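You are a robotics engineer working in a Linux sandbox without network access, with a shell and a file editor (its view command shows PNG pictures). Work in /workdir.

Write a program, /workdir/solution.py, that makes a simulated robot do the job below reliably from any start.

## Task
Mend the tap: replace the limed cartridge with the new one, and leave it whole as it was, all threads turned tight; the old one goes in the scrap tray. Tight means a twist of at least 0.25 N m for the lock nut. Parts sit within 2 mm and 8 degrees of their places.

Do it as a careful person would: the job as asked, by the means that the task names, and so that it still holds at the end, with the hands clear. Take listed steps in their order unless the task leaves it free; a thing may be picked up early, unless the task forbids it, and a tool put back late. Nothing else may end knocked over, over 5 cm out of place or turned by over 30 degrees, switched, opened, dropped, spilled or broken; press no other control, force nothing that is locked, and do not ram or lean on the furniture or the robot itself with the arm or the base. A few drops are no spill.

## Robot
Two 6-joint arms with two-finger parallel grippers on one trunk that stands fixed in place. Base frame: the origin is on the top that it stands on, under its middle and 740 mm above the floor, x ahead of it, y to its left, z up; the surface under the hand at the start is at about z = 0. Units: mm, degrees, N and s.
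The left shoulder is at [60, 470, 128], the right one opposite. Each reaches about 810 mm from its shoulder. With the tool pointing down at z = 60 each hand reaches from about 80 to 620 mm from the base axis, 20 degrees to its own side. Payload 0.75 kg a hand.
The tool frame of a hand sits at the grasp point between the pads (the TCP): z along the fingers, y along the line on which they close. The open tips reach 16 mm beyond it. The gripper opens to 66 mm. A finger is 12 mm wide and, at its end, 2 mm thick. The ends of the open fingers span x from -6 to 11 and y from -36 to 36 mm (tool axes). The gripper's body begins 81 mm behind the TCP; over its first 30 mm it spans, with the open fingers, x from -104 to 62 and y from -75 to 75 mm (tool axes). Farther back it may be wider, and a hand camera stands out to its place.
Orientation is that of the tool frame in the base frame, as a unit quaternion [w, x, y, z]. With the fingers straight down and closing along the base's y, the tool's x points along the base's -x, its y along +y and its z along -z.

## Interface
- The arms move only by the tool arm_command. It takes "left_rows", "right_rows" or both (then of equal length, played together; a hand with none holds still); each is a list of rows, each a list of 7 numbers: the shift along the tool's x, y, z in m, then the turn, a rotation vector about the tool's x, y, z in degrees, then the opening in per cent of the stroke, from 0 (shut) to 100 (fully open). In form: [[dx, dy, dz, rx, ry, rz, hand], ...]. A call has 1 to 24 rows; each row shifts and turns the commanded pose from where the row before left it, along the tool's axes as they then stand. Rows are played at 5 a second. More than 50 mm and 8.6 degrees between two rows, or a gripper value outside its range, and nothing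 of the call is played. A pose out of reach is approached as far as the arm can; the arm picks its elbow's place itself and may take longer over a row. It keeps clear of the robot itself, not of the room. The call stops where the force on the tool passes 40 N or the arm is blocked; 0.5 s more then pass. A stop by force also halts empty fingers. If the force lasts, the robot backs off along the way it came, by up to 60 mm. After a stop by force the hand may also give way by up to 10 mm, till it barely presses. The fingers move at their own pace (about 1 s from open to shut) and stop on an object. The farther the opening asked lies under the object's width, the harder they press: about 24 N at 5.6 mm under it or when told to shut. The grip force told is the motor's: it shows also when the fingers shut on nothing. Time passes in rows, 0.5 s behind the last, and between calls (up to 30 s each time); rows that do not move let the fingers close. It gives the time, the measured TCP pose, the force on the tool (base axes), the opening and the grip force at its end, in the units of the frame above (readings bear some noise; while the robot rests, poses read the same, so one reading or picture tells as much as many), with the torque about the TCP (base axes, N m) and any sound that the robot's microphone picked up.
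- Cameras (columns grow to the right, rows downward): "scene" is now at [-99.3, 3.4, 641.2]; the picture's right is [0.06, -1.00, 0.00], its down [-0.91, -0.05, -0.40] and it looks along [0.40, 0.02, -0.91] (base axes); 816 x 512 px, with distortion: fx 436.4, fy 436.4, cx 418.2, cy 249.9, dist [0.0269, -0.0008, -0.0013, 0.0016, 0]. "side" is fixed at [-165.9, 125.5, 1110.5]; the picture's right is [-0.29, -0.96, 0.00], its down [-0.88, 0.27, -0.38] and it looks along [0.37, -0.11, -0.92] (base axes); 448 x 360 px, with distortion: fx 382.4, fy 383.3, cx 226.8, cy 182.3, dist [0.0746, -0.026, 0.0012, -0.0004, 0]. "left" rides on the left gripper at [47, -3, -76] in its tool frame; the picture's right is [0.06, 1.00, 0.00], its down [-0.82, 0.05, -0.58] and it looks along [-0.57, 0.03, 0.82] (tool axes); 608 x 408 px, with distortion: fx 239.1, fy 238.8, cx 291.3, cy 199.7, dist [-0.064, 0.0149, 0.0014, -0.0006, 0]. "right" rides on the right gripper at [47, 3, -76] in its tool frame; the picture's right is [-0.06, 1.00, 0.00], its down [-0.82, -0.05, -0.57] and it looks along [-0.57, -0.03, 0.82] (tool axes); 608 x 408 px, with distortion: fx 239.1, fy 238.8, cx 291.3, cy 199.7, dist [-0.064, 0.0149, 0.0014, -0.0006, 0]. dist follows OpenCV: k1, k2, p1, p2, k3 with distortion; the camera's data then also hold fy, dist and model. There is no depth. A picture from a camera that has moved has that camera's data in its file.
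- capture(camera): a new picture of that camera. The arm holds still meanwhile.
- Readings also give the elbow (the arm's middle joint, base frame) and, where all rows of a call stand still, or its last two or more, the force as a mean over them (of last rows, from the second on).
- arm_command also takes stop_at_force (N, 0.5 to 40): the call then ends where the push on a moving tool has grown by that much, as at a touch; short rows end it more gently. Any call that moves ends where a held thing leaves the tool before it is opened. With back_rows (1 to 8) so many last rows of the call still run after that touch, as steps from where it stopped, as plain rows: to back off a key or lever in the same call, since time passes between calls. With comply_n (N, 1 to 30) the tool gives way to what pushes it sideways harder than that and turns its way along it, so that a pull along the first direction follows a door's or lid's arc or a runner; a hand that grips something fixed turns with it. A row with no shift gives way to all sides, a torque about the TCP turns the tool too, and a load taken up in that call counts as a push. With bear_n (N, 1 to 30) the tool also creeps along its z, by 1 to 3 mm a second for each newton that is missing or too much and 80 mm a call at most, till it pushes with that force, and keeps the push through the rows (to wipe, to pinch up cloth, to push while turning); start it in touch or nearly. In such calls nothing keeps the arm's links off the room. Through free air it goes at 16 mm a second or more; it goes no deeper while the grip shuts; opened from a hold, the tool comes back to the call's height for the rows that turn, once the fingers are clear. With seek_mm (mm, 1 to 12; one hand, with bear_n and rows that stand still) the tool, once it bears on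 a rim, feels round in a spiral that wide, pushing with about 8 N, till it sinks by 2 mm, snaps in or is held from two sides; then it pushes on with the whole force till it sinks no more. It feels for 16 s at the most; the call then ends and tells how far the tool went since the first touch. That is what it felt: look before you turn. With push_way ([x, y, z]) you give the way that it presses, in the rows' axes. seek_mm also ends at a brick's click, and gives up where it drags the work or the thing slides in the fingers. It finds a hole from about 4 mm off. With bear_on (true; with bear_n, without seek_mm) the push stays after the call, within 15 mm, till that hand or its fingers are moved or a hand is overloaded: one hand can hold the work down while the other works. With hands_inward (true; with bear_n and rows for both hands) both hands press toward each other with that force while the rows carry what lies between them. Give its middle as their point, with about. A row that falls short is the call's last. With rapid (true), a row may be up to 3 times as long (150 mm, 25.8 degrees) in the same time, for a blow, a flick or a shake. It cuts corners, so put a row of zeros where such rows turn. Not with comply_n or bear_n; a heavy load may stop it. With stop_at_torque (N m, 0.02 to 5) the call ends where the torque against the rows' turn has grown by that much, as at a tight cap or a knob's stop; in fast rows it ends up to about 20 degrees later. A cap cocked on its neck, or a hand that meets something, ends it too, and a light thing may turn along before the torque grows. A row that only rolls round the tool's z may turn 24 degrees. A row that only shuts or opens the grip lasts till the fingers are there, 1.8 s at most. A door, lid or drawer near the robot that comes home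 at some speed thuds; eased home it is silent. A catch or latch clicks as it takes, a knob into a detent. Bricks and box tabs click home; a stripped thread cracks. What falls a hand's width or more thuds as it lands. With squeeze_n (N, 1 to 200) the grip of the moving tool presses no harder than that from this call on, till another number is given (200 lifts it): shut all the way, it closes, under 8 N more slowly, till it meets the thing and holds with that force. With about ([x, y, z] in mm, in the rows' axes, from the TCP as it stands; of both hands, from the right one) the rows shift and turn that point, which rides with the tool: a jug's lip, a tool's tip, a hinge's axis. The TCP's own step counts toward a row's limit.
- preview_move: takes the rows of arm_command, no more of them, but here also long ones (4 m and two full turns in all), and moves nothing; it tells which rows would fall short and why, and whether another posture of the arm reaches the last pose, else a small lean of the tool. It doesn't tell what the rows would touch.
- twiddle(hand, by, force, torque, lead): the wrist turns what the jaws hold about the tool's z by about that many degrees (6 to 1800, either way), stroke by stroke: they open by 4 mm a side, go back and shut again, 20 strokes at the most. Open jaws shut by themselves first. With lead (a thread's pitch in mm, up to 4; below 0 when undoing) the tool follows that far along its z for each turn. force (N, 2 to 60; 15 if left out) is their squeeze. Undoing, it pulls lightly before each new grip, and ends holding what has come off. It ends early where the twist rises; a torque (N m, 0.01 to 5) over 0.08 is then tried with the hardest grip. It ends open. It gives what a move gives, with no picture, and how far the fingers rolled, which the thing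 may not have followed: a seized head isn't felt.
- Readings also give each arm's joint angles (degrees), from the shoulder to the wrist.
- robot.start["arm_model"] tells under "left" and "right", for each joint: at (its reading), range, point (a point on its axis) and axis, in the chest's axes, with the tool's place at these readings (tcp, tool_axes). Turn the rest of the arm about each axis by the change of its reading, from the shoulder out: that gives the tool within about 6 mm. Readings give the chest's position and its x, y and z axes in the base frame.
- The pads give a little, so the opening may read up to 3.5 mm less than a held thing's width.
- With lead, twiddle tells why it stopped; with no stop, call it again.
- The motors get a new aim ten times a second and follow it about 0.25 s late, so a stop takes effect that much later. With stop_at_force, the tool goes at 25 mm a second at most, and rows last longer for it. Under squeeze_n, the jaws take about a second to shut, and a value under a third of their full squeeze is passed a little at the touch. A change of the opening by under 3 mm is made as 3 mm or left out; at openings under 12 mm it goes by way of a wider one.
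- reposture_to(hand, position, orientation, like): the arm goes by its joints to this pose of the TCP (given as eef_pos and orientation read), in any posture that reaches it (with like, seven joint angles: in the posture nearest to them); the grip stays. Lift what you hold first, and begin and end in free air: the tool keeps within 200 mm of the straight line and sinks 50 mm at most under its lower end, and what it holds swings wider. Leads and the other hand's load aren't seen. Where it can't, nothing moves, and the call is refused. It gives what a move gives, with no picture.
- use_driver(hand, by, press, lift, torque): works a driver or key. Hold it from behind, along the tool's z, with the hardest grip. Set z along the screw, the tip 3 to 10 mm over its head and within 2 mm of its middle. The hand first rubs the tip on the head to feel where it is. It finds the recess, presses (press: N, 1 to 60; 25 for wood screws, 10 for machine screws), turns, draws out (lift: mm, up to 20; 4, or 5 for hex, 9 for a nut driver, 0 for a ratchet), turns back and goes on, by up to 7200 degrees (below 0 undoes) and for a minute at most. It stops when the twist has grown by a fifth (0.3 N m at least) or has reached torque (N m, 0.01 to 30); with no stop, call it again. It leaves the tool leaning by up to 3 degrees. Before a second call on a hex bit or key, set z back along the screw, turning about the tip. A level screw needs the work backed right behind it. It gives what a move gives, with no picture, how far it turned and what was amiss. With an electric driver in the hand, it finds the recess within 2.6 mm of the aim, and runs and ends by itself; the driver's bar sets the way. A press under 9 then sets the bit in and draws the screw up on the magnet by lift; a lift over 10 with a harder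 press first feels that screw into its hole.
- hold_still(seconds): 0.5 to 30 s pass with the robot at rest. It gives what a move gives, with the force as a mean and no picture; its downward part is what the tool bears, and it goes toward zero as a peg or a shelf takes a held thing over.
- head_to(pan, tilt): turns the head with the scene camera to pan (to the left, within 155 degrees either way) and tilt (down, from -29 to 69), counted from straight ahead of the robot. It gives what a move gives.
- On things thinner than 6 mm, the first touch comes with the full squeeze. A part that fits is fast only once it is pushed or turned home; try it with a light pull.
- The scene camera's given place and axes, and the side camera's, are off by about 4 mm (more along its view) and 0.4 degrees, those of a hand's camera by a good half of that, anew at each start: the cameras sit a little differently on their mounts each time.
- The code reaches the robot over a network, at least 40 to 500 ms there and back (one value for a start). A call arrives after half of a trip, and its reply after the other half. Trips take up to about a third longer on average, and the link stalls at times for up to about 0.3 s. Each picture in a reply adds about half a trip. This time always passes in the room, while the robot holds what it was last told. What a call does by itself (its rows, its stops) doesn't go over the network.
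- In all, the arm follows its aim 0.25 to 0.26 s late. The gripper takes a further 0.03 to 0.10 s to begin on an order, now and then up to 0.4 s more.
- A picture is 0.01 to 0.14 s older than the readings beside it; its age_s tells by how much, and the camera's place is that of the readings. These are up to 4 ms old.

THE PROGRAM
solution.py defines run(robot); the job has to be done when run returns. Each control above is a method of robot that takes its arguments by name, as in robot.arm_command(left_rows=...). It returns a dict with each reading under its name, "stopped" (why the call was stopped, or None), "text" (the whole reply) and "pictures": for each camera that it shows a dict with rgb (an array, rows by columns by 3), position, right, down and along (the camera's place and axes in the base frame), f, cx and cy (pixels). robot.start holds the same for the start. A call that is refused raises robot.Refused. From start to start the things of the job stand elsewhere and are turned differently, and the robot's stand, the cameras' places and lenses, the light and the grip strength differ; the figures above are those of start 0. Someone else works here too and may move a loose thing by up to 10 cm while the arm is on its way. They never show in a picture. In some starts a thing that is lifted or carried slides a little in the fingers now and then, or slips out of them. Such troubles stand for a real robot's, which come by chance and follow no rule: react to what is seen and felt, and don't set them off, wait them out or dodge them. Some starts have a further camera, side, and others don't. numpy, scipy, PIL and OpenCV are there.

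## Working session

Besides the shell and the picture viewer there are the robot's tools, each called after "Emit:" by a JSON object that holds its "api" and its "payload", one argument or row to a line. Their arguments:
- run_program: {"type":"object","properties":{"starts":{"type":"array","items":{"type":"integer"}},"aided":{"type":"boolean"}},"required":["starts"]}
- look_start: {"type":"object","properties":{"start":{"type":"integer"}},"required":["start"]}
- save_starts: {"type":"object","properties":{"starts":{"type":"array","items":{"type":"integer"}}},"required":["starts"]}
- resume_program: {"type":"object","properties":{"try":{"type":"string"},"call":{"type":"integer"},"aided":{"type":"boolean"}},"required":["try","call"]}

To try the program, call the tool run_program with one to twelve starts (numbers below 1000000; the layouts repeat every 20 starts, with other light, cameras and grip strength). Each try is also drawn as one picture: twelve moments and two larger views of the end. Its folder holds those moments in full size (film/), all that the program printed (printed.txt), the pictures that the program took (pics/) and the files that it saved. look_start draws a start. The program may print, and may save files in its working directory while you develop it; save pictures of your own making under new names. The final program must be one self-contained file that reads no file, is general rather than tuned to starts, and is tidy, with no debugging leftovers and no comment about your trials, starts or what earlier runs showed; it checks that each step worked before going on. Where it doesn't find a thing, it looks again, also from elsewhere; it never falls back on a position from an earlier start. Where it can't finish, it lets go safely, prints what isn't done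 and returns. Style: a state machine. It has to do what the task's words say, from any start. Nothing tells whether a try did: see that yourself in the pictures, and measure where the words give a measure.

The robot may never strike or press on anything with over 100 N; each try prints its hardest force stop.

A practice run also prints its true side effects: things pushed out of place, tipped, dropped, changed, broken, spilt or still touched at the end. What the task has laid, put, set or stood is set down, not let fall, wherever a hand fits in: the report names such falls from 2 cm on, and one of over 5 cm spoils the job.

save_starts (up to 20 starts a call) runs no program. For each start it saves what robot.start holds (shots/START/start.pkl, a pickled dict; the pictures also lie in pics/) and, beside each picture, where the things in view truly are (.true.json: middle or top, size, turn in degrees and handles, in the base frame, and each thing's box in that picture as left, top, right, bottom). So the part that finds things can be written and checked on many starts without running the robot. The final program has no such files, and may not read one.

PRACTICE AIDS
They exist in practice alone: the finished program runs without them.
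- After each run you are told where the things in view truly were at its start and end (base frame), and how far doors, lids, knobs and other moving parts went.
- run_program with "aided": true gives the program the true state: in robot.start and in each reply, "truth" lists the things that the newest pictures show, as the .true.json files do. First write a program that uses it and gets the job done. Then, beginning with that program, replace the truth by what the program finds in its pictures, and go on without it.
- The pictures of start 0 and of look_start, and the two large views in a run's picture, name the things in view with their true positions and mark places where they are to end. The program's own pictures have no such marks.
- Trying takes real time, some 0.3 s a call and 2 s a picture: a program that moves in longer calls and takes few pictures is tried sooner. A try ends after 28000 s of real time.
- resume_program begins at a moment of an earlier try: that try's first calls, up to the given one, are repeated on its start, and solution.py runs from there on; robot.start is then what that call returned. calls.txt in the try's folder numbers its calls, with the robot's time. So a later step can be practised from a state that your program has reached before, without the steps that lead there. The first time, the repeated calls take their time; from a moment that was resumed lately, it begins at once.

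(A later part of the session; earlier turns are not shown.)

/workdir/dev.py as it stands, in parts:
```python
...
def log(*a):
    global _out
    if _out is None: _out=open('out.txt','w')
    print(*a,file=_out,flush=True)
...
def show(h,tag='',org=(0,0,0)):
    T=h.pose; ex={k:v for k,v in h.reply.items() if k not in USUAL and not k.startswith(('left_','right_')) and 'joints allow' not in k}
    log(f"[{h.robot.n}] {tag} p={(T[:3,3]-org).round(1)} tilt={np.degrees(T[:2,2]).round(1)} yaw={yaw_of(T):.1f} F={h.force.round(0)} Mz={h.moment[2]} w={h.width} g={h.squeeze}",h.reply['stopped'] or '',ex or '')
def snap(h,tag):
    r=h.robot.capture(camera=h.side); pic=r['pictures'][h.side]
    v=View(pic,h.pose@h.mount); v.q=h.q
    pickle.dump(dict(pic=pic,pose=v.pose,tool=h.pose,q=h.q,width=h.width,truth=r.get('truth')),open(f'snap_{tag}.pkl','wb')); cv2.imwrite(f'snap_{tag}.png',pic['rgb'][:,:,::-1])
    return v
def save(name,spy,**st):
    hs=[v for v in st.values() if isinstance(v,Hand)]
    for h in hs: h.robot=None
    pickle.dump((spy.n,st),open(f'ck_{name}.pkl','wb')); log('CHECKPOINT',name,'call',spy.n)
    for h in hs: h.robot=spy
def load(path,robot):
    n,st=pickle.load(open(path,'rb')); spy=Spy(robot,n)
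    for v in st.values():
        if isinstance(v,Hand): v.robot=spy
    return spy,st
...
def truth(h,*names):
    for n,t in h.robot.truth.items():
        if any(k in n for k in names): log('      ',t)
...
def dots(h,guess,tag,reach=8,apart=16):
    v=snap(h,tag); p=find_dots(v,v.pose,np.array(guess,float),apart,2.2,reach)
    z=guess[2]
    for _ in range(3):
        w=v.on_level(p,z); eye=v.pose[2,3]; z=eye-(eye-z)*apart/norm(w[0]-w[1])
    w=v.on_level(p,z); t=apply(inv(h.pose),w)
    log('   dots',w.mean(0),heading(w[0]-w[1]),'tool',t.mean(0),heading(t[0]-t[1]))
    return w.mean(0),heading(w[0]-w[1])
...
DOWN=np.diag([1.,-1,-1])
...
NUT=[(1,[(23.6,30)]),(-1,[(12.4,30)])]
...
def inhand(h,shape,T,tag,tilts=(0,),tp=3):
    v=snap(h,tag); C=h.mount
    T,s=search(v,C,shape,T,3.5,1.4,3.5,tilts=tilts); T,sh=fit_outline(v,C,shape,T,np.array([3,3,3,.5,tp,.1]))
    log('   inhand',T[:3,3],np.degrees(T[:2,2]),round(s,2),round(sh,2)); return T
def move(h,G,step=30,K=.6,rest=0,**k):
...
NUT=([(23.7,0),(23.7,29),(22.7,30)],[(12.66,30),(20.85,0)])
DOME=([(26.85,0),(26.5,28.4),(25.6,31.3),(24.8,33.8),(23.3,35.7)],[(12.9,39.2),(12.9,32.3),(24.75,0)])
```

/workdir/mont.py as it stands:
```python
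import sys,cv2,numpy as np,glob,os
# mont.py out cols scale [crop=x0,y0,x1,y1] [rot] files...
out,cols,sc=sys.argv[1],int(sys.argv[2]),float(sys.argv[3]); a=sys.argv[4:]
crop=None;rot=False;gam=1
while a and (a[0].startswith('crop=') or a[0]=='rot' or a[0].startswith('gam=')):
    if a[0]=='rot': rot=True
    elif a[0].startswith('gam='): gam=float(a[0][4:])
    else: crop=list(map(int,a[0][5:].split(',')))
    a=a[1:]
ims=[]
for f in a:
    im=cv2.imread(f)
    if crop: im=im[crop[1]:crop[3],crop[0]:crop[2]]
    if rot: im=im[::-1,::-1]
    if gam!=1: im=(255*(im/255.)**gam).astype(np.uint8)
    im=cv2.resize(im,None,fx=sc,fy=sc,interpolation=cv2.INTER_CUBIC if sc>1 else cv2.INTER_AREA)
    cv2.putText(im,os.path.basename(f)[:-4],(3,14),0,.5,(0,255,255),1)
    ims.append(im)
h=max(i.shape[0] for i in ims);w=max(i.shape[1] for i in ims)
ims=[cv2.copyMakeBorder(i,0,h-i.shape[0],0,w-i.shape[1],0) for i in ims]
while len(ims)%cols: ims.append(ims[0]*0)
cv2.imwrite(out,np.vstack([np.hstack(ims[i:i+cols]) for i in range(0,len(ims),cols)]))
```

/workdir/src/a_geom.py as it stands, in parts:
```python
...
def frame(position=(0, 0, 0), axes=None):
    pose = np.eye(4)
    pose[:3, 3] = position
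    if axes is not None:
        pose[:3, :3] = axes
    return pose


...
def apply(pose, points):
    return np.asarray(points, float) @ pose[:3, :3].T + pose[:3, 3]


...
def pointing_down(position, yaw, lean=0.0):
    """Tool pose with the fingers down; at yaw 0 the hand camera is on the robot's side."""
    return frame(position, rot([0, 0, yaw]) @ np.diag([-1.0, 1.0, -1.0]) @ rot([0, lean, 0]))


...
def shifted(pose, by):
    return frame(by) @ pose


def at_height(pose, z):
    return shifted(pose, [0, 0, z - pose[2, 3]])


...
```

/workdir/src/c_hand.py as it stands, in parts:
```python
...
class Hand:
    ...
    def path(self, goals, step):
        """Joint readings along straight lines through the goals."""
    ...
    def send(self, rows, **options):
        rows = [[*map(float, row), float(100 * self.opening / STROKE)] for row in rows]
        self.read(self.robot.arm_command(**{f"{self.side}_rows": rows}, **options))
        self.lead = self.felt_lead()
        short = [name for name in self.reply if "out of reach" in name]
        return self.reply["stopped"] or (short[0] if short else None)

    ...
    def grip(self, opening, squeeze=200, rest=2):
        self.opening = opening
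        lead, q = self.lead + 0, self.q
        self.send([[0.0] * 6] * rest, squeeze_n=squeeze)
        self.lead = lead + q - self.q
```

```bash
cd /workdir && cat runs/022_start12/out.txt | cut -c1-200
```

```text
[296.43 332.98   0.66] 0.7562748110100788 0.7232704402515723
[498] down p=[-0.4  0.2 55.5] tilt=[ 0.1 -0.1] yaw=179.8 F=[-0. -1.  2.] Mz=0.11 w=65.7 g=0.0  
[499] down p=[ 0.8 -0.5 39.3] tilt=[-0.2  0.1] yaw=179.8 F=[-0. -0.  2.] Mz=-0.08 w=65.7 g=0.1  
[500] down p=[ 0.6  0.7 31.8] tilt=[-0.  0.] yaw=-180.0 F=[0. 0. 2.] Mz=-0.04 w=65.7 g=0.1  
[501] shut p=[ 0.4  1.1 31.4] tilt=[-0.1  0.1] yaw=-179.9 F=[-0. -0.  3.] Mz=-0.12 w=53.0 g=32.6  
[504] over p=[ -0.9   0.1 181.7] tilt=[0.5 0.7] yaw=179.4 F=[-2.  5. -3.] Mz=-0.06 w=53.0 g=32.9  
   inhand [ 0.39 -0.44 30.86] [0.61 0.04] 0.65 0.7
       {'name': 'dome cover', 'centre': [237.0, 121.0, 170.0], 'size': [54.0, 54.0, 38.0], 'yaw': -90.0, 'tilt': 0, 'foot_top_z': [150.0, 189.0]}
CHECKPOINT domeover call 505
   140 [ -0.15  -0.86 141.18] [-0.8 -1.   2.3] 
   125 [  0.14   0.23 124.12] [-1.1 -0.7  1.9] 
   116 [  0.86   0.03 115.87] [ 1.2 -1.4  2.1] 
   112 [ -0.43   0.58 109.84] [ 0.   1.7 -0.5] 
   109 [ -0.3    0.71 107.56] [ 0.6  1.1 -0.1] STOP
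       {'name': 'dome cover', 'centre': [238.0, 121.0, 126.0], 'size': [54.0, 54.0, 38.0], 'yaw': -90.0, 'tilt': 0, 'foot_top_z': [107.0, 146.0]}
       {'name': 'dome cover', 'centre': [238.0, 120.0, 95.0], 'size': [54.0, 54.0, 38.0], 'yaw': -89.0, 'tilt': 0, 'foot_top_z': [76.0, 115.0]}
[513] open p=[ -0.7   0.2 138.5] tilt=[-0.   0.4] yaw=179.7 F=[ 1. -1.  0.] Mz=-0.08 w=65.9 g=0.0  
       {'name': 'dome cover', 'centre': [238.0, 120.0, 95.0], 'size': [54.0, 54.0, 38.0], 'yaw': -89.0, 'tilt': 0, 'foot_top_z': [76.0, 115.0]}
   dots [238.11 121.61 115.53] 88.63622841866815 tool [-0.18 -0.44 84.91] -88.81121154116445
   dots [238.29 121.55 115.02] 88.36003700081604 tool [-0.32  0.71 47.58] -88.62511603321416
CHECKPOINT domeon call 519
[522] lev p=[ -2.1  -0.1 151.5] tilt=[-0.1 -0.4] yaw=179.8 F=[-0. -1.  2.] Mz=0.1 w=65.9 g=0.0  
   dots [294.96 253.29  18.07] 89.17218883229312 tool [ -0.81  -4.38 133.42] -89.38935737785026
       {'name': 'tap lever', 'centre': [265.0, 250.0, 17.0], 'size': [44.0, 111.0, 33.0], 'yaw': -91.0, 'tilt': 0, 'foot_top_z': [0.0, 33.0]}
[524] lev p=[-0.8  1.5 99.4] tilt=[-0.1  0.2] yaw=179.6 F=[ 1. -0.  1.] Mz=-0.03 w=65.9 g=0.0  
   dots [295.08 252.55  20.21] 88.55120920587049 tool [-1.89 -0.82 79.16] -88.90318909838173
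       {'name': 'tap lever', 'centre': [265.0, 250.0, 17.0], 'size': [44.0, 111.0, 33.0], 'yaw': -91.0, 'tilt': 0, 'foot_top_z': [0.0, 33.0]}
[526] lev p=[ 1.5 -0.3 70.9] tilt=[0.1 0.2] yaw=179.9 F=[1. 1. 2.] Mz=-0.06 w=65.9 g=0.1  
   dots [295.73 252.55  22.49] 88.46803942316681 tool [-3.78 -2.67 48.42] -88.58555941862741
       {'name': 'tap lever', 'centre': [265.0, 250.0, 17.0], 'size': [44.0, 111.0, 33.0], 'yaw': -91.0, 'tilt': 0, 'foot_top_z': [0.0, 33.0]}
CHECKPOINT overlever call 527
```

```bash
cd /workdir && cat > solution.py <<'E'
import sys; sys.path.insert(0,'/workdir')
from dev import *
def run(robot):
    spy,st=load('/workdir/runs/022_start12/ck_domeover.pkl',robot); h,tap=st['h'],st['tap']; o=tap[:3,3]
    P=lambda x,y,z,yaw,lean=0: tap@pointing_down([x,y,z],yaw,lean)
    ax=np.array([238.3,121.5,0])
    def lower(mid,zs,d):
        for z in zs:
            g=P(0,0,0,-180); G=shifted(g,ax+[*d,z]-apply(g,mid))
            s=move(h,G,step=5)
        log('  at',z,apply(h.pose,mid)-ax,h.force,'STOP' if s else '')
    T=frame([0,0,31],DOWN)
    for i,d in enumerate([(0,0),(1.5,0),(0,1.5),(-1.5,0),(0,-1.5),(2.5,0),(0,-2.5),(-2,2)]):
        T=inhand(h,DOME,T,'dh1',tp=1); mid=apply(T,[0,0,0])
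        lower(mid,(125,118,114,111),d)
        t=h.reply.get('time',0)
        h.send([[0]*6]*2,bear_n=4); show(h,f'bear {d}',o); log('   ',apply(h.pose,mid)-ax,h.reply['time']-t)
        if apply(h.pose,mid)[2]>80:
            h.send([[0]*6]*2,bear_n=4,seek_mm=4); show(h,f'seek',o); log('   ',apply(h.pose,mid)-ax,h.reply['time']-t); log(h.reply['text'].split('\n')[:3])
        snap(h,'t'); truth(h,'dome')
        move(h,at_height(h.pose,165),step=8)
E
```

```text
(no output)
```

Emit:
{"api": "resume_program", "payload": {
  "try": "022_start12",
  "call": 505,
  "aided": true
}}

```text
start 12: the program ran to its end; ended at 836 s after 72 calls; force stops 0; side effects: mx dome is still touched; picture: runs/023_start12/film.png
truly, at the start (base frame, mm): cartridge middle [82.0, 215.0, 40.0], turned 89.0 degrees; dome cover middle [238.0, 120.0, 95.0], turned -90.0 degrees; tap lever middle [204.0, 120.0, 132.0], turned -90.0 degrees; scrap tray top [168.0, -110.0, 4.0], turned -97.0 degrees; toilet roll middle [418.0, -500.0, 49.0], turned -11.0 degrees; leaflet middle [507.0, 131.0, 133.0], turned -102.0 degrees; airer arm middle [498.0, -220.0, 6.0], turned 6.0 degrees
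truly, at the end (base frame, mm): cartridge middle [238.0, 120.0, 93.0], turned -91.0 degrees; dome cover middle [237.0, 121.0, 149.0], turned -89.0 degrees; tap lever middle [265.0, 250.0, 17.0], turned -91.0 degrees; lock nut middle [238.0, 120.0, 93.0], turned -87.0 degrees; limed cartridge middle [258.0, 11.0, 40.0], turned -89.0 degrees; scrap tray top [168.0, -110.0, 4.0], turned -97.0 degrees; leaflet middle [507.0, 131.0, 133.0], turned -102.0 degrees; scrap tray middle [168.0, -110.0, 15.0], turned -97.0 degrees; toilet roll middle [418.0, -500.0, 49.0], turned -11.0 degrees; airer arm middle [498.0, -220.0, 6.0], turned 6.0 degrees
```

```bash
cd /workdir && cat runs/023_start12/out.txt | cut -c1-420
```

```text
   inhand [ 0.37 -0.47 30.89] [0.63 0.1 ] 0.66 0.75
  at 111 [ -0.13  -0.04 109.7 ] [ 3.9 -5.7  0.3] 
[511] bear (0, 0) p=[ -0.2  -0.7 138.5] tilt=[ 0.  -0.3] yaw=179.9 F=[ 2. -4.  0.] Mz=-0.04 w=53.0 g=33.1  
    [  0.03  -0.34 107.66] 1.0
[512] seek p=[  0.5   0.  110.3] tilt=[-0.4 -0.8] yaw=179.6 F=[-7.  1.  4.] Mz=-0.12 w=53.0 g=33.4  {'the left tool went since the first touch': [0.6, 0.7, -0.2]}
    [ 0.44  0.16 79.38] 21.200000000000045
['time: 720.6', 'left_eef_pos: [234.7, 116.5, 115.3]', 'left_orientation: [0.027, 1.0, 0.015, -0.003]']
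       {'name': 'dome cover', 'centre': [239.0, 120.0, 96.0], 'size': [54.0, 54.0, 38.0], 'yaw': -90.0, 'tilt': 1, 'foot_top_z': [76.0, 116.0]}
   inhand [ 0.37 -0.5  33.52] [0.28 0.19] 0.63 0.75
  at 111 [  2.23   0.33 110.37] [-0.4 -1.5  2.2] 
[520] bear (1.5, 0) p=[  2.1  -0.3 142. ] tilt=[ 0.1 -0.2] yaw=-179.9 F=[-1. -1.  6.] Mz=0.07 w=53.0 g=32.8  
    [  2.35   0.18 108.48] 0.8999999999999773
[521] seek p=[ -0.1   0.4 115.7] tilt=[ 1.8 -2.9] yaw=179.5 F=[-0.  0. -2.] Mz=0.01 w=53.0 g=32.5 stopped in row 2 (left hand): it sank and bears again, or is held from two sides; the commanded pose is now the measured one {'the left tool went since the first touch': [-2.1, 0.8, -26.1], 'stopped in row 2 (left hand)': 'it sank and bears again, or is held from two sides; the commanded pose is now the measured one'}
    [ 1.12 -0.68 82.27] 6.5
['time: 733.5', 'left_eef_pos: [234.0, 117.1, 120.8]', 'left_orientation: [0.046, 0.999, 0.015, 0.016]']
       {'name': 'dome cover', 'centre': [238.0, 120.0, 101.0], 'size': [54.0, 54.0, 38.0], 'yaw': -90.0, 'tilt': 4, 'foot_top_z': [80.0, 123.0]}
   inhand [ 0.48 -0.31 32.43] [ 2.19 -0.14] 0.63 0.7
  at 111 [  0.66   1.08 111.09] [ 3.1 -4.9  0.8] 
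[529] bear (0, 1.5) p=[  0.2   0.9 143.3] tilt=[ 0.2 -0.4] yaw=179.9 F=[ 2. -3.  6.] Mz=0.1 w=53.0 g=32.4  
    [  0.61   1.03 110.89] 1.0
[530] seek p=[  0.5  -0.5 114.5] tilt=[ 0.5 -1. ] yaw=179.8 F=[ 0. -1.  0.] Mz=0.02 w=53.0 g=33.1 stopped in row 2 (left hand): it sank and bears again, or is held from two sides; the commanded pose is now the measured one {'the left tool went since the first touch': [0.3, -1.3, -28.5], 'stopped in row 2 (left hand)': 'it sank and bears again, or is held from two sides; the commanded pose is now the measured one'}
    [ 1.03 -0.7  82.1 ] 6.600000000000023
['time: 745.9', 'left_eef_pos: [234.5, 116.0, 119.4]', 'left_orientation: [0.029, 0.999, 0.017, 0.005]']
       {'name': 'dome cover', 'centre': [238.0, 120.0, 100.0], 'size': [54.0, 54.0, 38.0], 'yaw': -90.0, 'tilt': 4, 'foot_top_z': [79.0, 122.0]}
   inhand [-1.38 -0.43 33.24] [4.29 0.07] 0.68 0.81
  at 111 [ -1.41   0.08 110.04] [ 1.1 -3.9  0.3] 
[538] bear (-1.5, 0) p=[  0.6  -0.2 140.6] tilt=[0.3 0. ] yaw=179.7 F=[ 2. -4.  1.] Mz=0.08 w=53.0 g=33.0  
    [ -0.74   0.32 107.31] 1.0
[539] seek p=[ -1.6  -0.4 110.3] tilt=[ 1.5 -1.5] yaw=179.4 F=[ 4. -5.  5.] Mz=0.07 w=53.0 g=33.0  {'the left tool went since the first touch': [-1.7, 0.4, -3.8]}
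    [-2.26 -0.74 77.08] 20.799999999999955
['time: 772.4', 'left_eef_pos: [232.4, 116.1, 115.4]', 'left_orientation: [0.033, 0.999, 0.014, 0.014]']
       {'name': 'dome cover', 'centre': [237.0, 120.0, 96.0], 'size': [54.0, 54.0, 38.0], 'yaw': -90.0, 'tilt': 2, 'foot_top_z': [76.0, 116.0]}
   inhand [-0.51 -0.45 33.17] [2.11 0.12] 0.69 0.79
  at 111 [  1.54  -0.8  110.56] [-0.9  0.2  1.8] 
[547] bear (0, -1.5) p=[  2.3  -1.8 141.2] tilt=[0.2 0.2] yaw=179.7 F=[ 0. -0.  3.] Mz=-0.07 w=53.0 g=33.2  
    [  1.72  -1.14 108.02] 1.0
[548] seek p=[  0.2  -1.1 110.5] tilt=[0.1 0.3] yaw=180.0 F=[0. 1. 2.] Mz=0.05 w=53.0 g=32.6 stopped in row 2 (left hand): it sank and bears again, or is held from two sides; the commanded pose is now the measured one {'the left tool went since the first touch': [-1.8, 0.6, -30.5], 'stopped in row 2 (left hand)': 'it sank and bears again, or is held from two sides; the commanded pose is now the measured one'}
    [-0.49 -0.38 77.36] 9.100000000000023
['time: 787.4', 'left_eef_pos: [234.2, 115.4, 115.5]', 'left_orientation: [0.017, 1.0, 0.018, 0.002]']
       {'name': 'dome cover', 'centre': [238.0, 120.0, 97.0], 'size': [54.0, 54.0, 38.0], 'yaw': -90.0, 'tilt': 3, 'foot_top_z': [76.0, 117.0]}
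   inhand [-0.92 -0.45 32.83] [3.22 0.13] 0.69 0.79
  at 111 [  1.59   0.1  110.27] [0.4 0.2 2.5] 
[556] bear (2.5, 0) p=[  3.1  -1.1 140.5] tilt=[-0.   0.1] yaw=179.8 F=[-0. -1.  4.] Mz=-0.09 w=53.0 g=33.4  
    [  2.    -0.5  107.64] 1.0
[557] seek p=[  1.1  -0.9 117.4] tilt=[-0.5  0.1] yaw=179.9 F=[ 0. -0. -1.] Mz=0.02 w=53.0 g=32.7 stopped in row 2 (left hand): it sank and bears again, or is held from two sides; the commanded pose is now the measured one {'the left tool went since the first touch': [-2.0, 0.0, -22.7], 'stopped in row 2 (left hand)': 'it sank and bears again, or is held from two sides; the commanded pose is now the measured one'}
    [-0.34 -0.31 84.55] 7.100000000000023
['time: 800.7', 'left_eef_pos: [235.1, 115.6, 122.3]', 'left_orientation: [0.019, 1.0, 0.018, -0.003]']
       {'name': 'dome cover', 'centre': [239.0, 120.0, 103.0], 'size': [54.0, 54.0, 38.0], 'yaw': -90.0, 'tilt': 4, 'foot_top_z': [82.0, 125.0]}
   inhand [-1.36 -0.58 32.91] [3.99 0.35] 0.73 0.81
  at 111 [  0.6   -3.29 110.12] [ 0.4 -1.1  1.3] 
[565] bear (0, -2.5) p=[  2.4  -4.  142.2] tilt=[ 0.2 -0.2] yaw=179.9 F=[-0.  0.  9.] Mz=0.12 w=53.0 g=32.9  
    [  0.92  -3.43 109.3 ] 1.0
[566] seek p=[ -0.4   0.7 114.2] tilt=[ 0.5 -3.9] yaw=179.2 F=[-1.  1. -0.] Mz=0.02 w=53.0 g=33.2 stopped in row 2 (left hand): it sank and bears again, or is held from two sides; the commanded pose is now the measured one {'the left tool went since the first touch': [-2.5, 4.7, -28.1], 'stopped in row 2 (left hand)': 'it sank and bears again, or is held from two sides; the commanded pose is now the measured one'}
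    [-1.7  -0.85 81.33] 12.300000000000068
['time: 818.6', 'left_eef_pos: [233.8, 117.2, 119.4]', 'left_orientation: [0.054, 0.998, 0.012, 0.005]']
       {'name': 'dome cover', 'centre': [238.0, 120.0, 100.0], 'size': [54.0, 54.0, 38.0], 'yaw': -90.0, 'tilt': 4, 'foot_top_z': [79.0, 121.0]}
   inhand [-1.54 -0.43 33.18] [2.67 0.24] 0.62 0.58
  at 111 [ -1.07   2.59 110.52] [-0.8 -0.8  2.7] 
[574] bear (-2, 2) p=[  0.6   1.5 141.2] tilt=[0.  0.1] yaw=179.9 F=[ 0. -0.  7.] Mz=0.03 w=53.0 g=32.6  
    [ -1.14   2.04 108.03] 1.0
[575] seek p=[ -0.8  -0.8 109.3] tilt=[-0.  -0.2] yaw=179.8 F=[-1.  2.  0.] Mz=0.02 w=53.0 g=33.5 stopped in row 2 (left hand): it sank and bears again, or is held from two sides; the commanded pose is now the measured one {'the left tool went since the first touch': [-1.4, -2.6, -32.0], 'stopped in row 2 (left hand)': 'it sank and bears again, or is held from two sides; the commanded pose is now the measured one'}
    [-2.54 -0.44 76.13] 9.699999999999932
['time: 833.9', 'left_eef_pos: [233.3, 115.7, 114.2]', 'left_orientation: [0.022, 1.0, 0.017, 0.001]']
       {'name': 'dome cover', 'centre': [237.0, 120.0, 95.0], 'size': [54.0, 54.0, 38.0], 'yaw': -89.0, 'tilt': 0, 'foot_top_z': [76.0, 115.0]}
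```

```bash
cd /workdir && cat > solution.py <<'E'
import sys; sys.path.insert(0,'/workdir')
from dev import *
def run(robot):
    spy,st=load('/workdir/runs/022_start12/ck_overlever.pkl',robot); h,tap=st['h'],st['tap']; o=tap[:3,3]
    P=lambda x,y,z,yaw,lean=0: tap@pointing_down([x,y,z],yaw,lean)
    ax=np.array([238.3,121.5,0])
    def lower(mid,zs,d):
        for z in zs:
            g=P(0,0,0,-180); G=shifted(g,ax+[*d,z]-apply(g,mid))
            s=move(h,G,step=5)
        log('  at',z,apply(h.pose,mid)-ax,h.force,'STOP' if s else '')
    c=np.array([296.5,252.6,0]); G=shifted(P(0,0,0,-180),c-o)
    for z in (50,32,21): move(h,shifted(G,[0,0,z]),step=8); show(h,'down',c)
    dots(h,[296,252,25],f'lo',apart=10)
    h.grip(0,rest=3); show(h,'shut',c); dots(h,[296,252,25],f'ls',apart=10)
    move(h,shifted(G,[0,0,50]),step=8); move(h,shifted(G,[0,0,185])); move(h,P(0,0,185,-180)); show(h,'over',o)
    p,_=dots(h,apply(h.pose,[0,0,-4]),'lh',apart=10); truth(h,'lever'); mid=apply(inv(h.pose),p)
    save('leverover',spy,h=h,tap=tap)
    for i,d in enumerate([(0,0),(1.5,0),(0,-2)]):
        lower(mid,(175,168,164,161),d)
        t=h.reply.get('time',0)
        h.send([[0]*6]*2,bear_n=4); show(h,f'bear {d}',o); log('   ',apply(h.pose,mid)-ax,h.reply['time']-t); snap(h,'t'); truth(h,'lever')
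        if apply(h.pose,mid)[2]>155:
            h.send([[0]*6]*2,bear_n=4,seek_mm=4); show(h,f'seek',o); log('   ',apply(h.pose,mid)-ax,h.reply['time']-t); snap(h,'t'); truth(h,'lever')
        for f in (8,12,16):
            h.send([[0]*6]*2,bear_n=f); show(h,f'bear {f}',o); log('   ',apply(h.pose,mid)-ax,h.reply['time']-t); snap(h,'t'); truth(h,'lever')
        p,_=dots(h,apply(h.pose,mid),f'lh{i}',apart=10)
        for k in range(4):
            move(h,shifted(h.pose,[0,0,2]),step=2); show(h,'pull',o)
        move(h,at_height(h.pose,180),step=4)
        p,_=dots(h,apply(h.pose,mid),'lh',apart=10); truth(h,'lever'); mid=apply(inv(h.pose),p)
E
```

```text
(no output)
```

Emit:
{"api": "resume_program", "payload": {
  "try": "022_start12",
  "call": 527,
  "aided": true
}}

```text
start 12: the program ran to its end; ended at 787 s after 73 calls; force stops 0; side effects: mx lever is still touched; picture: runs/024_start12/film.png
truly, at the start (base frame, mm): cartridge middle [82.0, 215.0, 40.0], turned 89.0 degrees; dome cover middle [238.0, 120.0, 95.0], turned -90.0 degrees; tap lever middle [204.0, 120.0, 132.0], turned -90.0 degrees; scrap tray top [168.0, -110.0, 4.0], turned -97.0 degrees; toilet roll middle [418.0, -500.0, 49.0], turned -11.0 degrees; leaflet middle [507.0, 131.0, 133.0], turned -102.0 degrees; airer arm middle [498.0, -220.0, 6.0], turned 6.0 degrees
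truly, at the end (base frame, mm): cartridge middle [238.0, 120.0, 93.0], turned -91.0 degrees; dome cover middle [238.0, 120.0, 95.0], turned -89.0 degrees; tap lever middle [204.0, 120.0, 174.0], turned -91.0 degrees; limed cartridge middle [258.0, 11.0, 40.0], turned -89.0 degrees; scrap tray top [168.0, -110.0, 4.0], turned -97.0 degrees; leaflet middle [507.0, 131.0, 133.0], turned -102.0 degrees; scrap tray middle [168.0, -110.0, 15.0], turned -97.0 degrees; toilet roll middle [418.0, -500.0, 49.0], turned -11.0 degrees; airer arm middle [498.0, -220.0, 6.0], turned 6.0 degrees
```

```bash
cd /workdir && cat runs/024_start12/out.txt | cut -c1-320; python3 mont.py v/m.png 3 1 runs/024_start12/snap_l*.png
```

```text
[528] down p=[-0.  -0.8 48. ] tilt=[0.1 0.3] yaw=179.6 F=[-0. -1.  2.] Mz=0.11 w=65.9 g=0.0  
[529] down p=[ 0.9  0.8 30.1] tilt=[-0.2  0. ] yaw=-179.9 F=[-0. -0.  2.] Mz=-0.01 w=65.9 g=0.1  
[530] down p=[ 1.2  0.2 20.4] tilt=[-0.2 -0. ] yaw=-179.9 F=[ 2. -0.  2.] Mz=-0.09 w=65.9 g=0.2  
   dots [295.9  252.17  24.17] 88.52336562648712 tool [-1.81  0.63 -3.79] -88.4324092882562
[532] shut p=[-0.6  0.2 18.9] tilt=[-0.1  0. ] yaw=179.9 F=[ 1. -1.  4.] Mz=-0.03 w=42.9 g=32.9  
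   dots [294.95 253.3   24.74] 88.97785716581174 tool [-0.99 -0.45 -5.85] -89.09447888508934
[536] over p=[ -0.9  -0.1 187.1] tilt=[0.3 0.2] yaw=179.4 F=[-2.  5. -2.] Mz=-0.1 w=42.8 g=32.9  
   dots [234.82 121.86 191.85] 87.76665600121193 tool [-2.38 -0.36 -4.73] -88.38495990361724
       {'name': 'tap lever', 'centre': [202.0, 122.0, 184.0], 'size': [44.0, 111.0, 33.0], 'yaw': -92.0, 'tilt': 2, 'foot_top_z': [165.0, 202.0]}
CHECKPOINT leverover call 537
  at 161 [ -0.82  -0.67 160.13] [ 0.1 -0.7  1.6] 
[542] bear (0, 0) p=[  1.8  -1.1 150.9] tilt=[-0.3 -0.2] yaw=179.9 F=[-0. -0.  1.] Mz=0.06 w=42.8 g=32.8  
    [ -0.79  -0.67 155.61] 1.0
       {'name': 'tap lever', 'centre': [205.0, 120.0, 148.0], 'size': [44.0, 111.0, 33.0], 'yaw': -91.0, 'tilt': 2, 'foot_top_z': [130.0, 166.0]}
[544] seek p=[  1.2  -1.  135.7] tilt=[-0.4 -0.1] yaw=179.9 F=[0. 0. 1.] Mz=0.02 w=42.8 g=32.9 stopped in row 2 (left hand): it sank and bears again, or is held from two sides; the commanded pose is now the measured one {'the left tool went since the first touch': [-0.1, 0.1, -14.2], 'stopped in row 2 (left hand)': 'it
    [ -1.31  -0.57 140.47] 4.7000000000000455
       {'name': 'tap lever', 'centre': [205.0, 121.0, 133.0], 'size': [44.0, 111.0, 33.0], 'yaw': -91.0, 'tilt': 1, 'foot_top_z': [115.0, 151.0]}
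[546] bear 8 p=[  1.3  -1.  135.7] tilt=[-0.3 -0.2] yaw=179.9 F=[ 0.  2. 10.] Mz=0.0 w=42.8 g=32.8  
    [ -1.24  -0.57 140.42] 5.7000000000000455
       {'name': 'tap lever', 'centre': [205.0, 120.0, 133.0], 'size': [44.0, 111.0, 33.0], 'yaw': -91.0, 'tilt': 2, 'foot_top_z': [115.0, 151.0]}
[548] bear 12 p=[  1.3  -1.  135.6] tilt=[-0.3 -0.3] yaw=179.9 F=[-2.  3. 12.] Mz=-0.01 w=42.8 g=32.9  
    [ -1.27  -0.56 140.29] 6.800000000000068
       {'name': 'tap lever', 'centre': [205.0, 120.0, 133.0], 'size': [44.0, 111.0, 33.0], 'yaw': -91.0, 'tilt': 2, 'foot_top_z': [115.0, 151.0]}
[550] bear 16 p=[  1.2  -1.  135.6] tilt=[-0.1 -0.7] yaw=179.9 F=[-2.  4. 17.] Mz=0.0 w=42.8 g=32.6  
    [ -1.35  -0.52 140.29] 7.900000000000091
       {'name': 'tap lever', 'centre': [205.0, 121.0, 133.0], 'size': [44.0, 111.0, 33.0], 'yaw': -91.0, 'tilt': 2, 'foot_top_z': [114.0, 151.0]}
   dots [236.71 121.02 139.88] 87.87544509401548 tool [-2.62 -0.41 -4.32] -87.94538269589594
[553] pull p=[  1.3  -0.8 135.7] tilt=[-0.1 -0.8] yaw=179.9 F=[-2.  5.  4.] Mz=0.03 w=42.8 g=32.0  
[554] pull p=[  1.3  -0.8 135.8] tilt=[-0.1 -0.8] yaw=179.9 F=[-2.  3. -0.] Mz=0.05 w=42.8 g=33.1  
[555] pull p=[  1.3  -0.7 135.9] tilt=[-0.1 -0.8] yaw=180.0 F=[-2.  3. -3.] Mz=0.03 w=42.8 g=32.9  
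[556] pull p=[  1.3  -0.9 136.9] tilt=[-0.2 -0.8] yaw=180.0 F=[-0.  2. -4.] Mz=0.01 w=42.8 g=33.0  
   dots [238.23 120.09 181.84] 87.73647284002006 tool [-2.24 -0.31 -4.84] -87.80943844291173
       {'name': 'tap lever', 'centre': [205.0, 120.0, 174.0], 'size': [44.0, 111.0, 33.0], 'yaw': -91.0, 'tilt': 2, 'foot_top_z': [156.0, 192.0]}
  at 161 [  1.16  -0.61 160.52] [-0.1 -0.1  1.3] 
[563] bear (1.5, 0) p=[  3.7  -0.7 151.9] tilt=[0.1 0. ] yaw=179.9 F=[-0. -2.  4.] Mz=0.09 w=42.8 g=32.7  
    [  1.23  -0.3  156.73] 1.0
       {'name': 'tap lever', 'centre': [207.0, 121.0, 149.0], 'size': [44.0, 111.0, 33.0], 'yaw': -91.0, 'tilt': 2, 'foot_top_z': [131.0, 167.0]}
[565] seek p=[  0.7  -0.7 136. ] tilt=[ 0.6 -0.3] yaw=179.8 F=[-1.  0.  1.] Mz=0.01 w=42.8 g=33.1 stopped in row 2 (left hand): it sank and bears again, or is held from two sides; the commanded pose is now the measured one {'the left tool went since the first touch': [-2.8, 0.3, -16.1], 'stopped in row 2 (left hand)': 
    [ -1.84  -0.33 140.8 ] 10.700000000000045
       {'name': 'tap lever', 'centre': [204.0, 121.0, 132.0], 'size': [44.0, 111.0, 33.0], 'yaw': -91.0, 'tilt': 2, 'foot_top_z': [114.0, 151.0]}
[567] bear 8 p=[  0.8  -1.2 135.8] tilt=[ 0.7 -0.6] yaw=179.8 F=[-0.  1. 10.] Mz=0.01 w=42.8 g=33.3  
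    [ -1.7   -0.75 140.66] 11.799999999999955
       {'name': 'tap lever', 'centre': [204.0, 121.0, 132.0], 'size': [44.0, 111.0, 33.0], 'yaw': -91.0, 'tilt': 2, 'foot_top_z': [114.0, 151.0]}
[569] bear 12 p=[  0.8  -1.1 135.8] tilt=[ 0.7 -0.8] yaw=179.8 F=[-2.  2. 13.] Mz=0.0 w=42.8 g=33.0  
    [ -1.72  -0.7  140.59] 12.799999999999955
       {'name': 'tap lever', 'centre': [204.0, 121.0, 132.0], 'size': [44.0, 111.0, 33.0], 'yaw': -91.0, 'tilt': 2, 'foot_top_z': [113.0, 151.0]}
[571] bear 16 p=[  0.7  -1.1 135.8] tilt=[ 0.9 -1.1] yaw=179.8 F=[-1.  4. 16.] Mz=0.01 w=42.8 g=32.9  
    [ -1.82  -0.63 140.65] 13.899999999999977
       {'name': 'tap lever', 'centre': [204.0, 121.0, 132.0], 'size': [44.0, 111.0, 33.0], 'yaw': -91.0, 'tilt': 3, 'foot_top_z': [113.0, 151.0]}
   dots [236.33 120.95 140.45] 87.41035113540337 tool [-2.39 -0.39 -4.65] -87.55835160156163
[574] pull p=[  0.9  -1.  135.9] tilt=[ 0.9 -1. ] yaw=179.9 F=[-3.  4. -0.] Mz=-0.01 w=42.8 g=32.6  
[575] pull p=[  0.9  -0.8 136.6] tilt=[ 0.9 -0.9] yaw=179.9 F=[-2.  6. -3.] Mz=-0.05 w=42.8 g=32.4  
[576] pull p=[  1.   -1.1 138.4] tilt=[ 0.9 -0.8] yaw=179.8 F=[-2.  7. -3.] Mz=-0.04 w=42.8 g=33.1  
[577] pull p=[  0.7  -0.8 138.9] tilt=[ 0.8 -0.7] yaw=179.8 F=[-2.  4. -3.] Mz=0.01 w=42.8 g=32.6  
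   dots [237.05 120.63 179.17] 87.8048855796897 tool [-2.53 -0.36 -4.38] -87.89518517552774
       {'name': 'tap lever', 'centre': [205.0, 120.0, 171.0], 'size': [44.0, 111.0, 33.0], 'yaw': -91.0, 'tilt': 2, 'foot_top_z': [152.0, 190.0]}
  at 161 [ -1.01  -3.38 161.36] [ 2.5 -4.4  0. ] 
[584] bear (0, -2) p=[  2.   -4.2 154.4] tilt=[ 0.3 -0.3] yaw=180.0 F=[ 1. -4.  0.] Mz=-0.03 w=42.8 g=32.4  
    [ -0.74  -3.73 158.77] 0.8999999999999773
       {'name': 'tap lever', 'centre': [205.0, 117.0, 151.0], 'size': [44.0, 111.0, 33.0], 'yaw': -91.0, 'tilt': 2, 'foot_top_z': [133.0, 169.0]}
[586] seek p=[  0.6  -0.6 136.1] tilt=[ 1.  -0.9] yaw=-179.4 F=[-0.  2.  0.] Mz=0.01 w=42.8 g=32.8 stopped in row 2 (left hand): it sank and bears again, or is held from two sides; the commanded pose is now the measured one {'the left tool went since the first touch': [-1.3, 3.2, -16.0], 'stopped in row 2 (left hand)':
    [ -2.24  -0.12 140.41] 11.0
       {'name': 'tap lever', 'centre': [204.0, 120.0, 132.0], 'size': [44.0, 111.0, 33.0], 'yaw': -91.0, 'tilt': 3, 'foot_top_z': [113.0, 152.0]}
[588] bear 8 p=[  0.7  -0.9 136. ] tilt=[ 1.1 -1.1] yaw=-179.5 F=[-1.  2. 10.] Mz=-0.02 w=42.8 g=32.5  
    [ -2.11  -0.42 140.29] 12.100000000000023
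       {'name': 'tap lever', 'centre': [204.0, 120.0, 132.0], 'size': [44.0, 111.0, 33.0], 'yaw': -91.0, 'tilt': 3, 'foot_top_z': [113.0, 152.0]}
[590] bear 12 p=[  0.8  -0.9 135.9] tilt=[ 1.1 -1.1] yaw=-179.5 F=[-0.  3. 12.] Mz=0.01 w=42.8 g=32.6  
    [ -2.05  -0.38 140.19] 13.200000000000045
       {'name': 'tap lever', 'centre': [204.0, 120.0, 132.0], 'size': [44.0, 111.0, 33.0], 'yaw': -91.0, 'tilt': 3, 'foot_top_z': [113.0, 152.0]}
[592] bear 16 p=[  0.7  -0.8 135.9] tilt=[ 1.2 -1.3] yaw=-179.5 F=[-1.  5. 16.] Mz=0.04 w=42.8 g=32.8  
    [ -2.14  -0.29 140.22] 14.300000000000068
       {'name': 'tap lever', 'centre': [204.0, 120.0, 132.0], 'size': [44.0, 111.0, 33.0], 'yaw': -91.0, 'tilt': 3, 'foot_top_z': [113.0, 152.0]}
   dots [236.53 121.33 140.82] 87.72297662332758 tool [-2.15 -0.46 -4.97] -87.20123347142189
[595] pull p=[  0.8  -0.6 136. ] tilt=[ 1.3 -1.4] yaw=-179.5 F=[-1.  5.  4.] Mz=0.03 w=42.8 g=32.5  
[596] pull p=[  0.8  -0.6 136.1] tilt=[ 1.3 -1.4] yaw=-179.4 F=[-1.  4. -1.] Mz=0.0 w=42.8 g=33.1  
[597] pull p=[  0.6  -0.7 136.9] tilt=[ 1.2 -1.3] yaw=-179.4 F=[-3.  6. -4.] Mz=0.01 w=42.8 g=32.8  
[598] pull p=[  0.6  -0.7 137.1] tilt=[ 1.2 -1.3] yaw=-179.4 F=[-1.  2. -4.] Mz=0.03 w=42.8 g=32.7  
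   dots [237.31 121.21 182.81] 88.07090669561356 tool [-1.58 -0.38 -5.78] -87.35608326718322
       {'name': 'tap lever', 'centre': [204.0, 120.0, 174.0], 'size': [44.0, 111.0, 33.0], 'yaw': -91.0, 'tilt': 3, 'foot_top_z': [154.0, 193.0]}
```

```bash
cd /workdir && ls runs | tail -3 && python3 mont.py v/m.png 3 1 runs/024_start12/snap_l*.png
```

```text
022_start12
023_start12
024_start12
```

View /workdir/v/m.png

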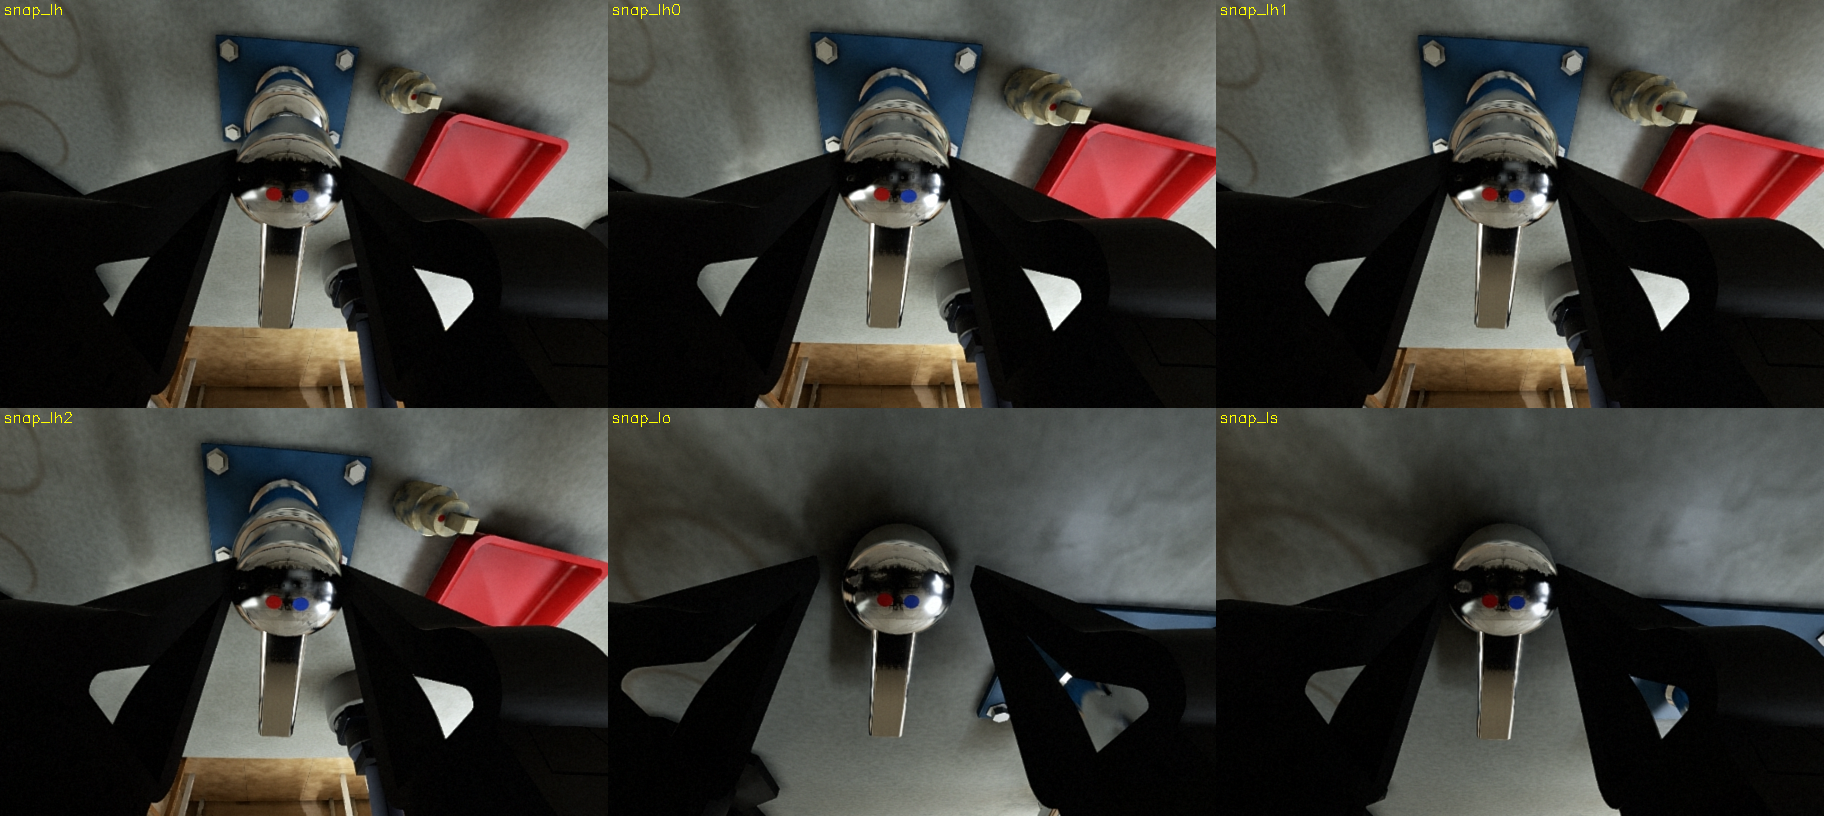

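```bash
cd /workdir && cat runs/017_start12/solution.py; cat > solution.py <<'E'
import sys; sys.path.insert(0,'/workdir')
from dev import *
def run(robot):
    spy,st=load('/workdir/runs/018_start12/ck_nutover.pkl',robot); h,tap=st['h'],st['tap']; o=tap[:3,3]
    P=lambda x,y,z,yaw,lean=0: tap@pointing_down([x,y,z],yaw,lean)
    ax=np.array([238.3,121.5,0])
    def lower(mid,zs,d):
        for z in zs:
            g=P(0,0,0,-180); G=shifted(g,ax+[*d,z]-apply(g,mid))
            s=move(h,G,step=5,**({'stop_at_force':6} if z<110 else {}))
            if s: break
        log('  at',z,apply(h.pose,mid)-ax,h.force,'STOP' if s else '')
    T=frame([-1,0,25],DOWN)
    for i,d in enumerate([(0,0),(1.5,0),(0,1.5),(-1.5,0),(0,-1.5),(2.5,0),(-2,2)]):
        T=inhand(h,NUT,T,'dh1',tp=2); mid=apply(T,[0,0,0])
        lower(mid,(125,112,107),d)
        t=h.reply.get('time',0)
        h.send([[0]*6]*2,bear_n=4); show(h,f'bear {d}',o); log('   ',apply(h.pose,mid)-ax,h.reply['time']-t); snap(h,'t'); truth(h,'nut')
        for k in range(2):
          if apply(h.pose,mid)[2]>85:
            h.send([[0]*6]*2,bear_n=4,seek_mm=4); show(h,f'seek',o); log('   ',apply(h.pose,mid)-ax,h.reply['time']-t)
            snap(h,'t'); truth(h,'nut')
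        move(h,at_height(h.pose,165),step=8)
E
```

```text
import sys; sys.path.insert(0,'/workdir')
from dev import *
def sides(h,c,tag,zc):
    for i,(yaw,lean,back,z) in enumerate(((-180,-35,45,45),(-90,-35,45,45),(-180,0,-20,50),(-90,0,0,45))):
        h.glide(pointing_down(c+[0,0,zc+z]-back*unit(yaw),yaw,lean),rest=2); snap(h,f'{tag}{i}')
def run(robot):
    spy,st=load('/workdir/runs/013_start12/ck_ringover.pkl',robot); h,tap=st['h'],st['tap']; o=tap[:3,3]
    P=lambda x,y,z,yaw,lean=0: tap@pointing_down([x,y,z],yaw,lean)
    ax=np.array([238.1,121.3,0])
    h.grip(0,rest=3,squeeze=200)
    def lower(mid,zs,free,force=6):
        for z in zs:
            g=P(0,0,0,-180); G=shifted(g,ax+[0,0,z]-apply(g,mid))
            s=move(h,G,step=2 if z<free+10 else 5,**({'stop_at_force':force} if z<free else {})); log('  ',z,apply(h.pose,mid)-ax,h.force,'STOP' if s else '')
            if s: return True
    mid=np.array([-3.1,-.55,15.8])
    lower(mid,(126,122,119,116,113,110,104,94),119); truth(h,'ring')
    h.grip(50,rest=2); move(h,at_height(h.pose,130),step=4); move(h,P(0,0,165,-180),rest=1); snap(h,'ring'); truth(h,'ring')
    h.grip(66,rest=2)
    sides(h,np.array([299,329,0.]),'dome',38)
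    h.glide(pointing_down([221,334,120],-180))
    sides(h,np.array([221,334,0.]),'nut',30)
    c=np.array([221,334,0.]); h.glide(pointing_down(c+[0,0,70],-180),rest=1)
    for z in (50,36,26):
        v=snap(h,f'n{z}'); T,s=search(v,v.pose,NUT,frame(c),4.2,4.2,4.2); T,sh=fit_outline(v,v.pose,NUT,T,np.array([3,3,3,.3,.3,.1])); c=T[:3,3]; log('nut',c,s,sh)
        move(h,pointing_down(c+[0,0,z],-180),step=4)
    show(h,'at'); h.grip(0,rest=4); show(h,'shut')
    move(h,at_height(h.pose,165),step=15,rest=1); T=inhand(h,NUT,frame([0,0,26],DOWN),'nh0',tp=1); truth(h,'nut')
    h.glide(P(0,0,172,-180),rest=1); T=inhand(h,NUT,T,'nh1',tp=1); truth(h,'nut')
    save('nutover',spy,h=h,tap=tap,T=T)
    mid=apply(T,[0,0,20])
    lower(mid,(155,140,130,124,120,117,114,111,108,105,100,95),150); truth(h,'nut','ring'); snap(h,'nh2')
    save('nuton',spy,h=h,tap=tap,T=T)
```

Emit:
{"api": "resume_program", "payload": {
  "try": "018_start12",
  "call": 373,
  "aided": true
}}

```text
start 12: the program ran to its end; ended at 734 s after 73 calls; force stops 0; side effects: mx nut is still touched; picture: runs/025_start12/film.png
truly, at the start (base frame, mm): cartridge middle [82.0, 215.0, 40.0], turned 89.0 degrees; dome cover middle [238.0, 120.0, 95.0], turned -90.0 degrees; tap lever middle [204.0, 120.0, 132.0], turned -90.0 degrees; scrap tray top [168.0, -110.0, 4.0], turned -97.0 degrees; toilet roll middle [418.0, -500.0, 49.0], turned -11.0 degrees; leaflet middle [507.0, 131.0, 133.0], turned -102.0 degrees; airer arm middle [498.0, -220.0, 6.0], turned 6.0 degrees
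truly, at the end (base frame, mm): cartridge middle [238.0, 120.0, 93.0], turned -87.0 degrees; pressure ring middle [238.0, 120.0, 100.0], turned -79.0 degrees; dome cover middle [299.0, 329.0, 19.0], turned -89.0 degrees; tap lever middle [265.0, 250.0, 17.0], turned -91.0 degrees; lock nut middle [239.0, 120.0, 148.0], turned -57.0 degrees; limed cartridge middle [258.0, 11.0, 40.0], turned -89.0 degrees; scrap tray top [168.0, -110.0, 4.0], turned -97.0 degrees; leaflet middle [507.0, 131.0, 133.0], turned -102.0 degrees; scrap tray middle [168.0, -110.0, 15.0], turned -97.0 degrees; toilet roll middle [418.0, -500.0, 49.0], turned -11.0 degrees; airer arm middle [498.0, -220.0, 6.0], turned 6.0 degrees
```

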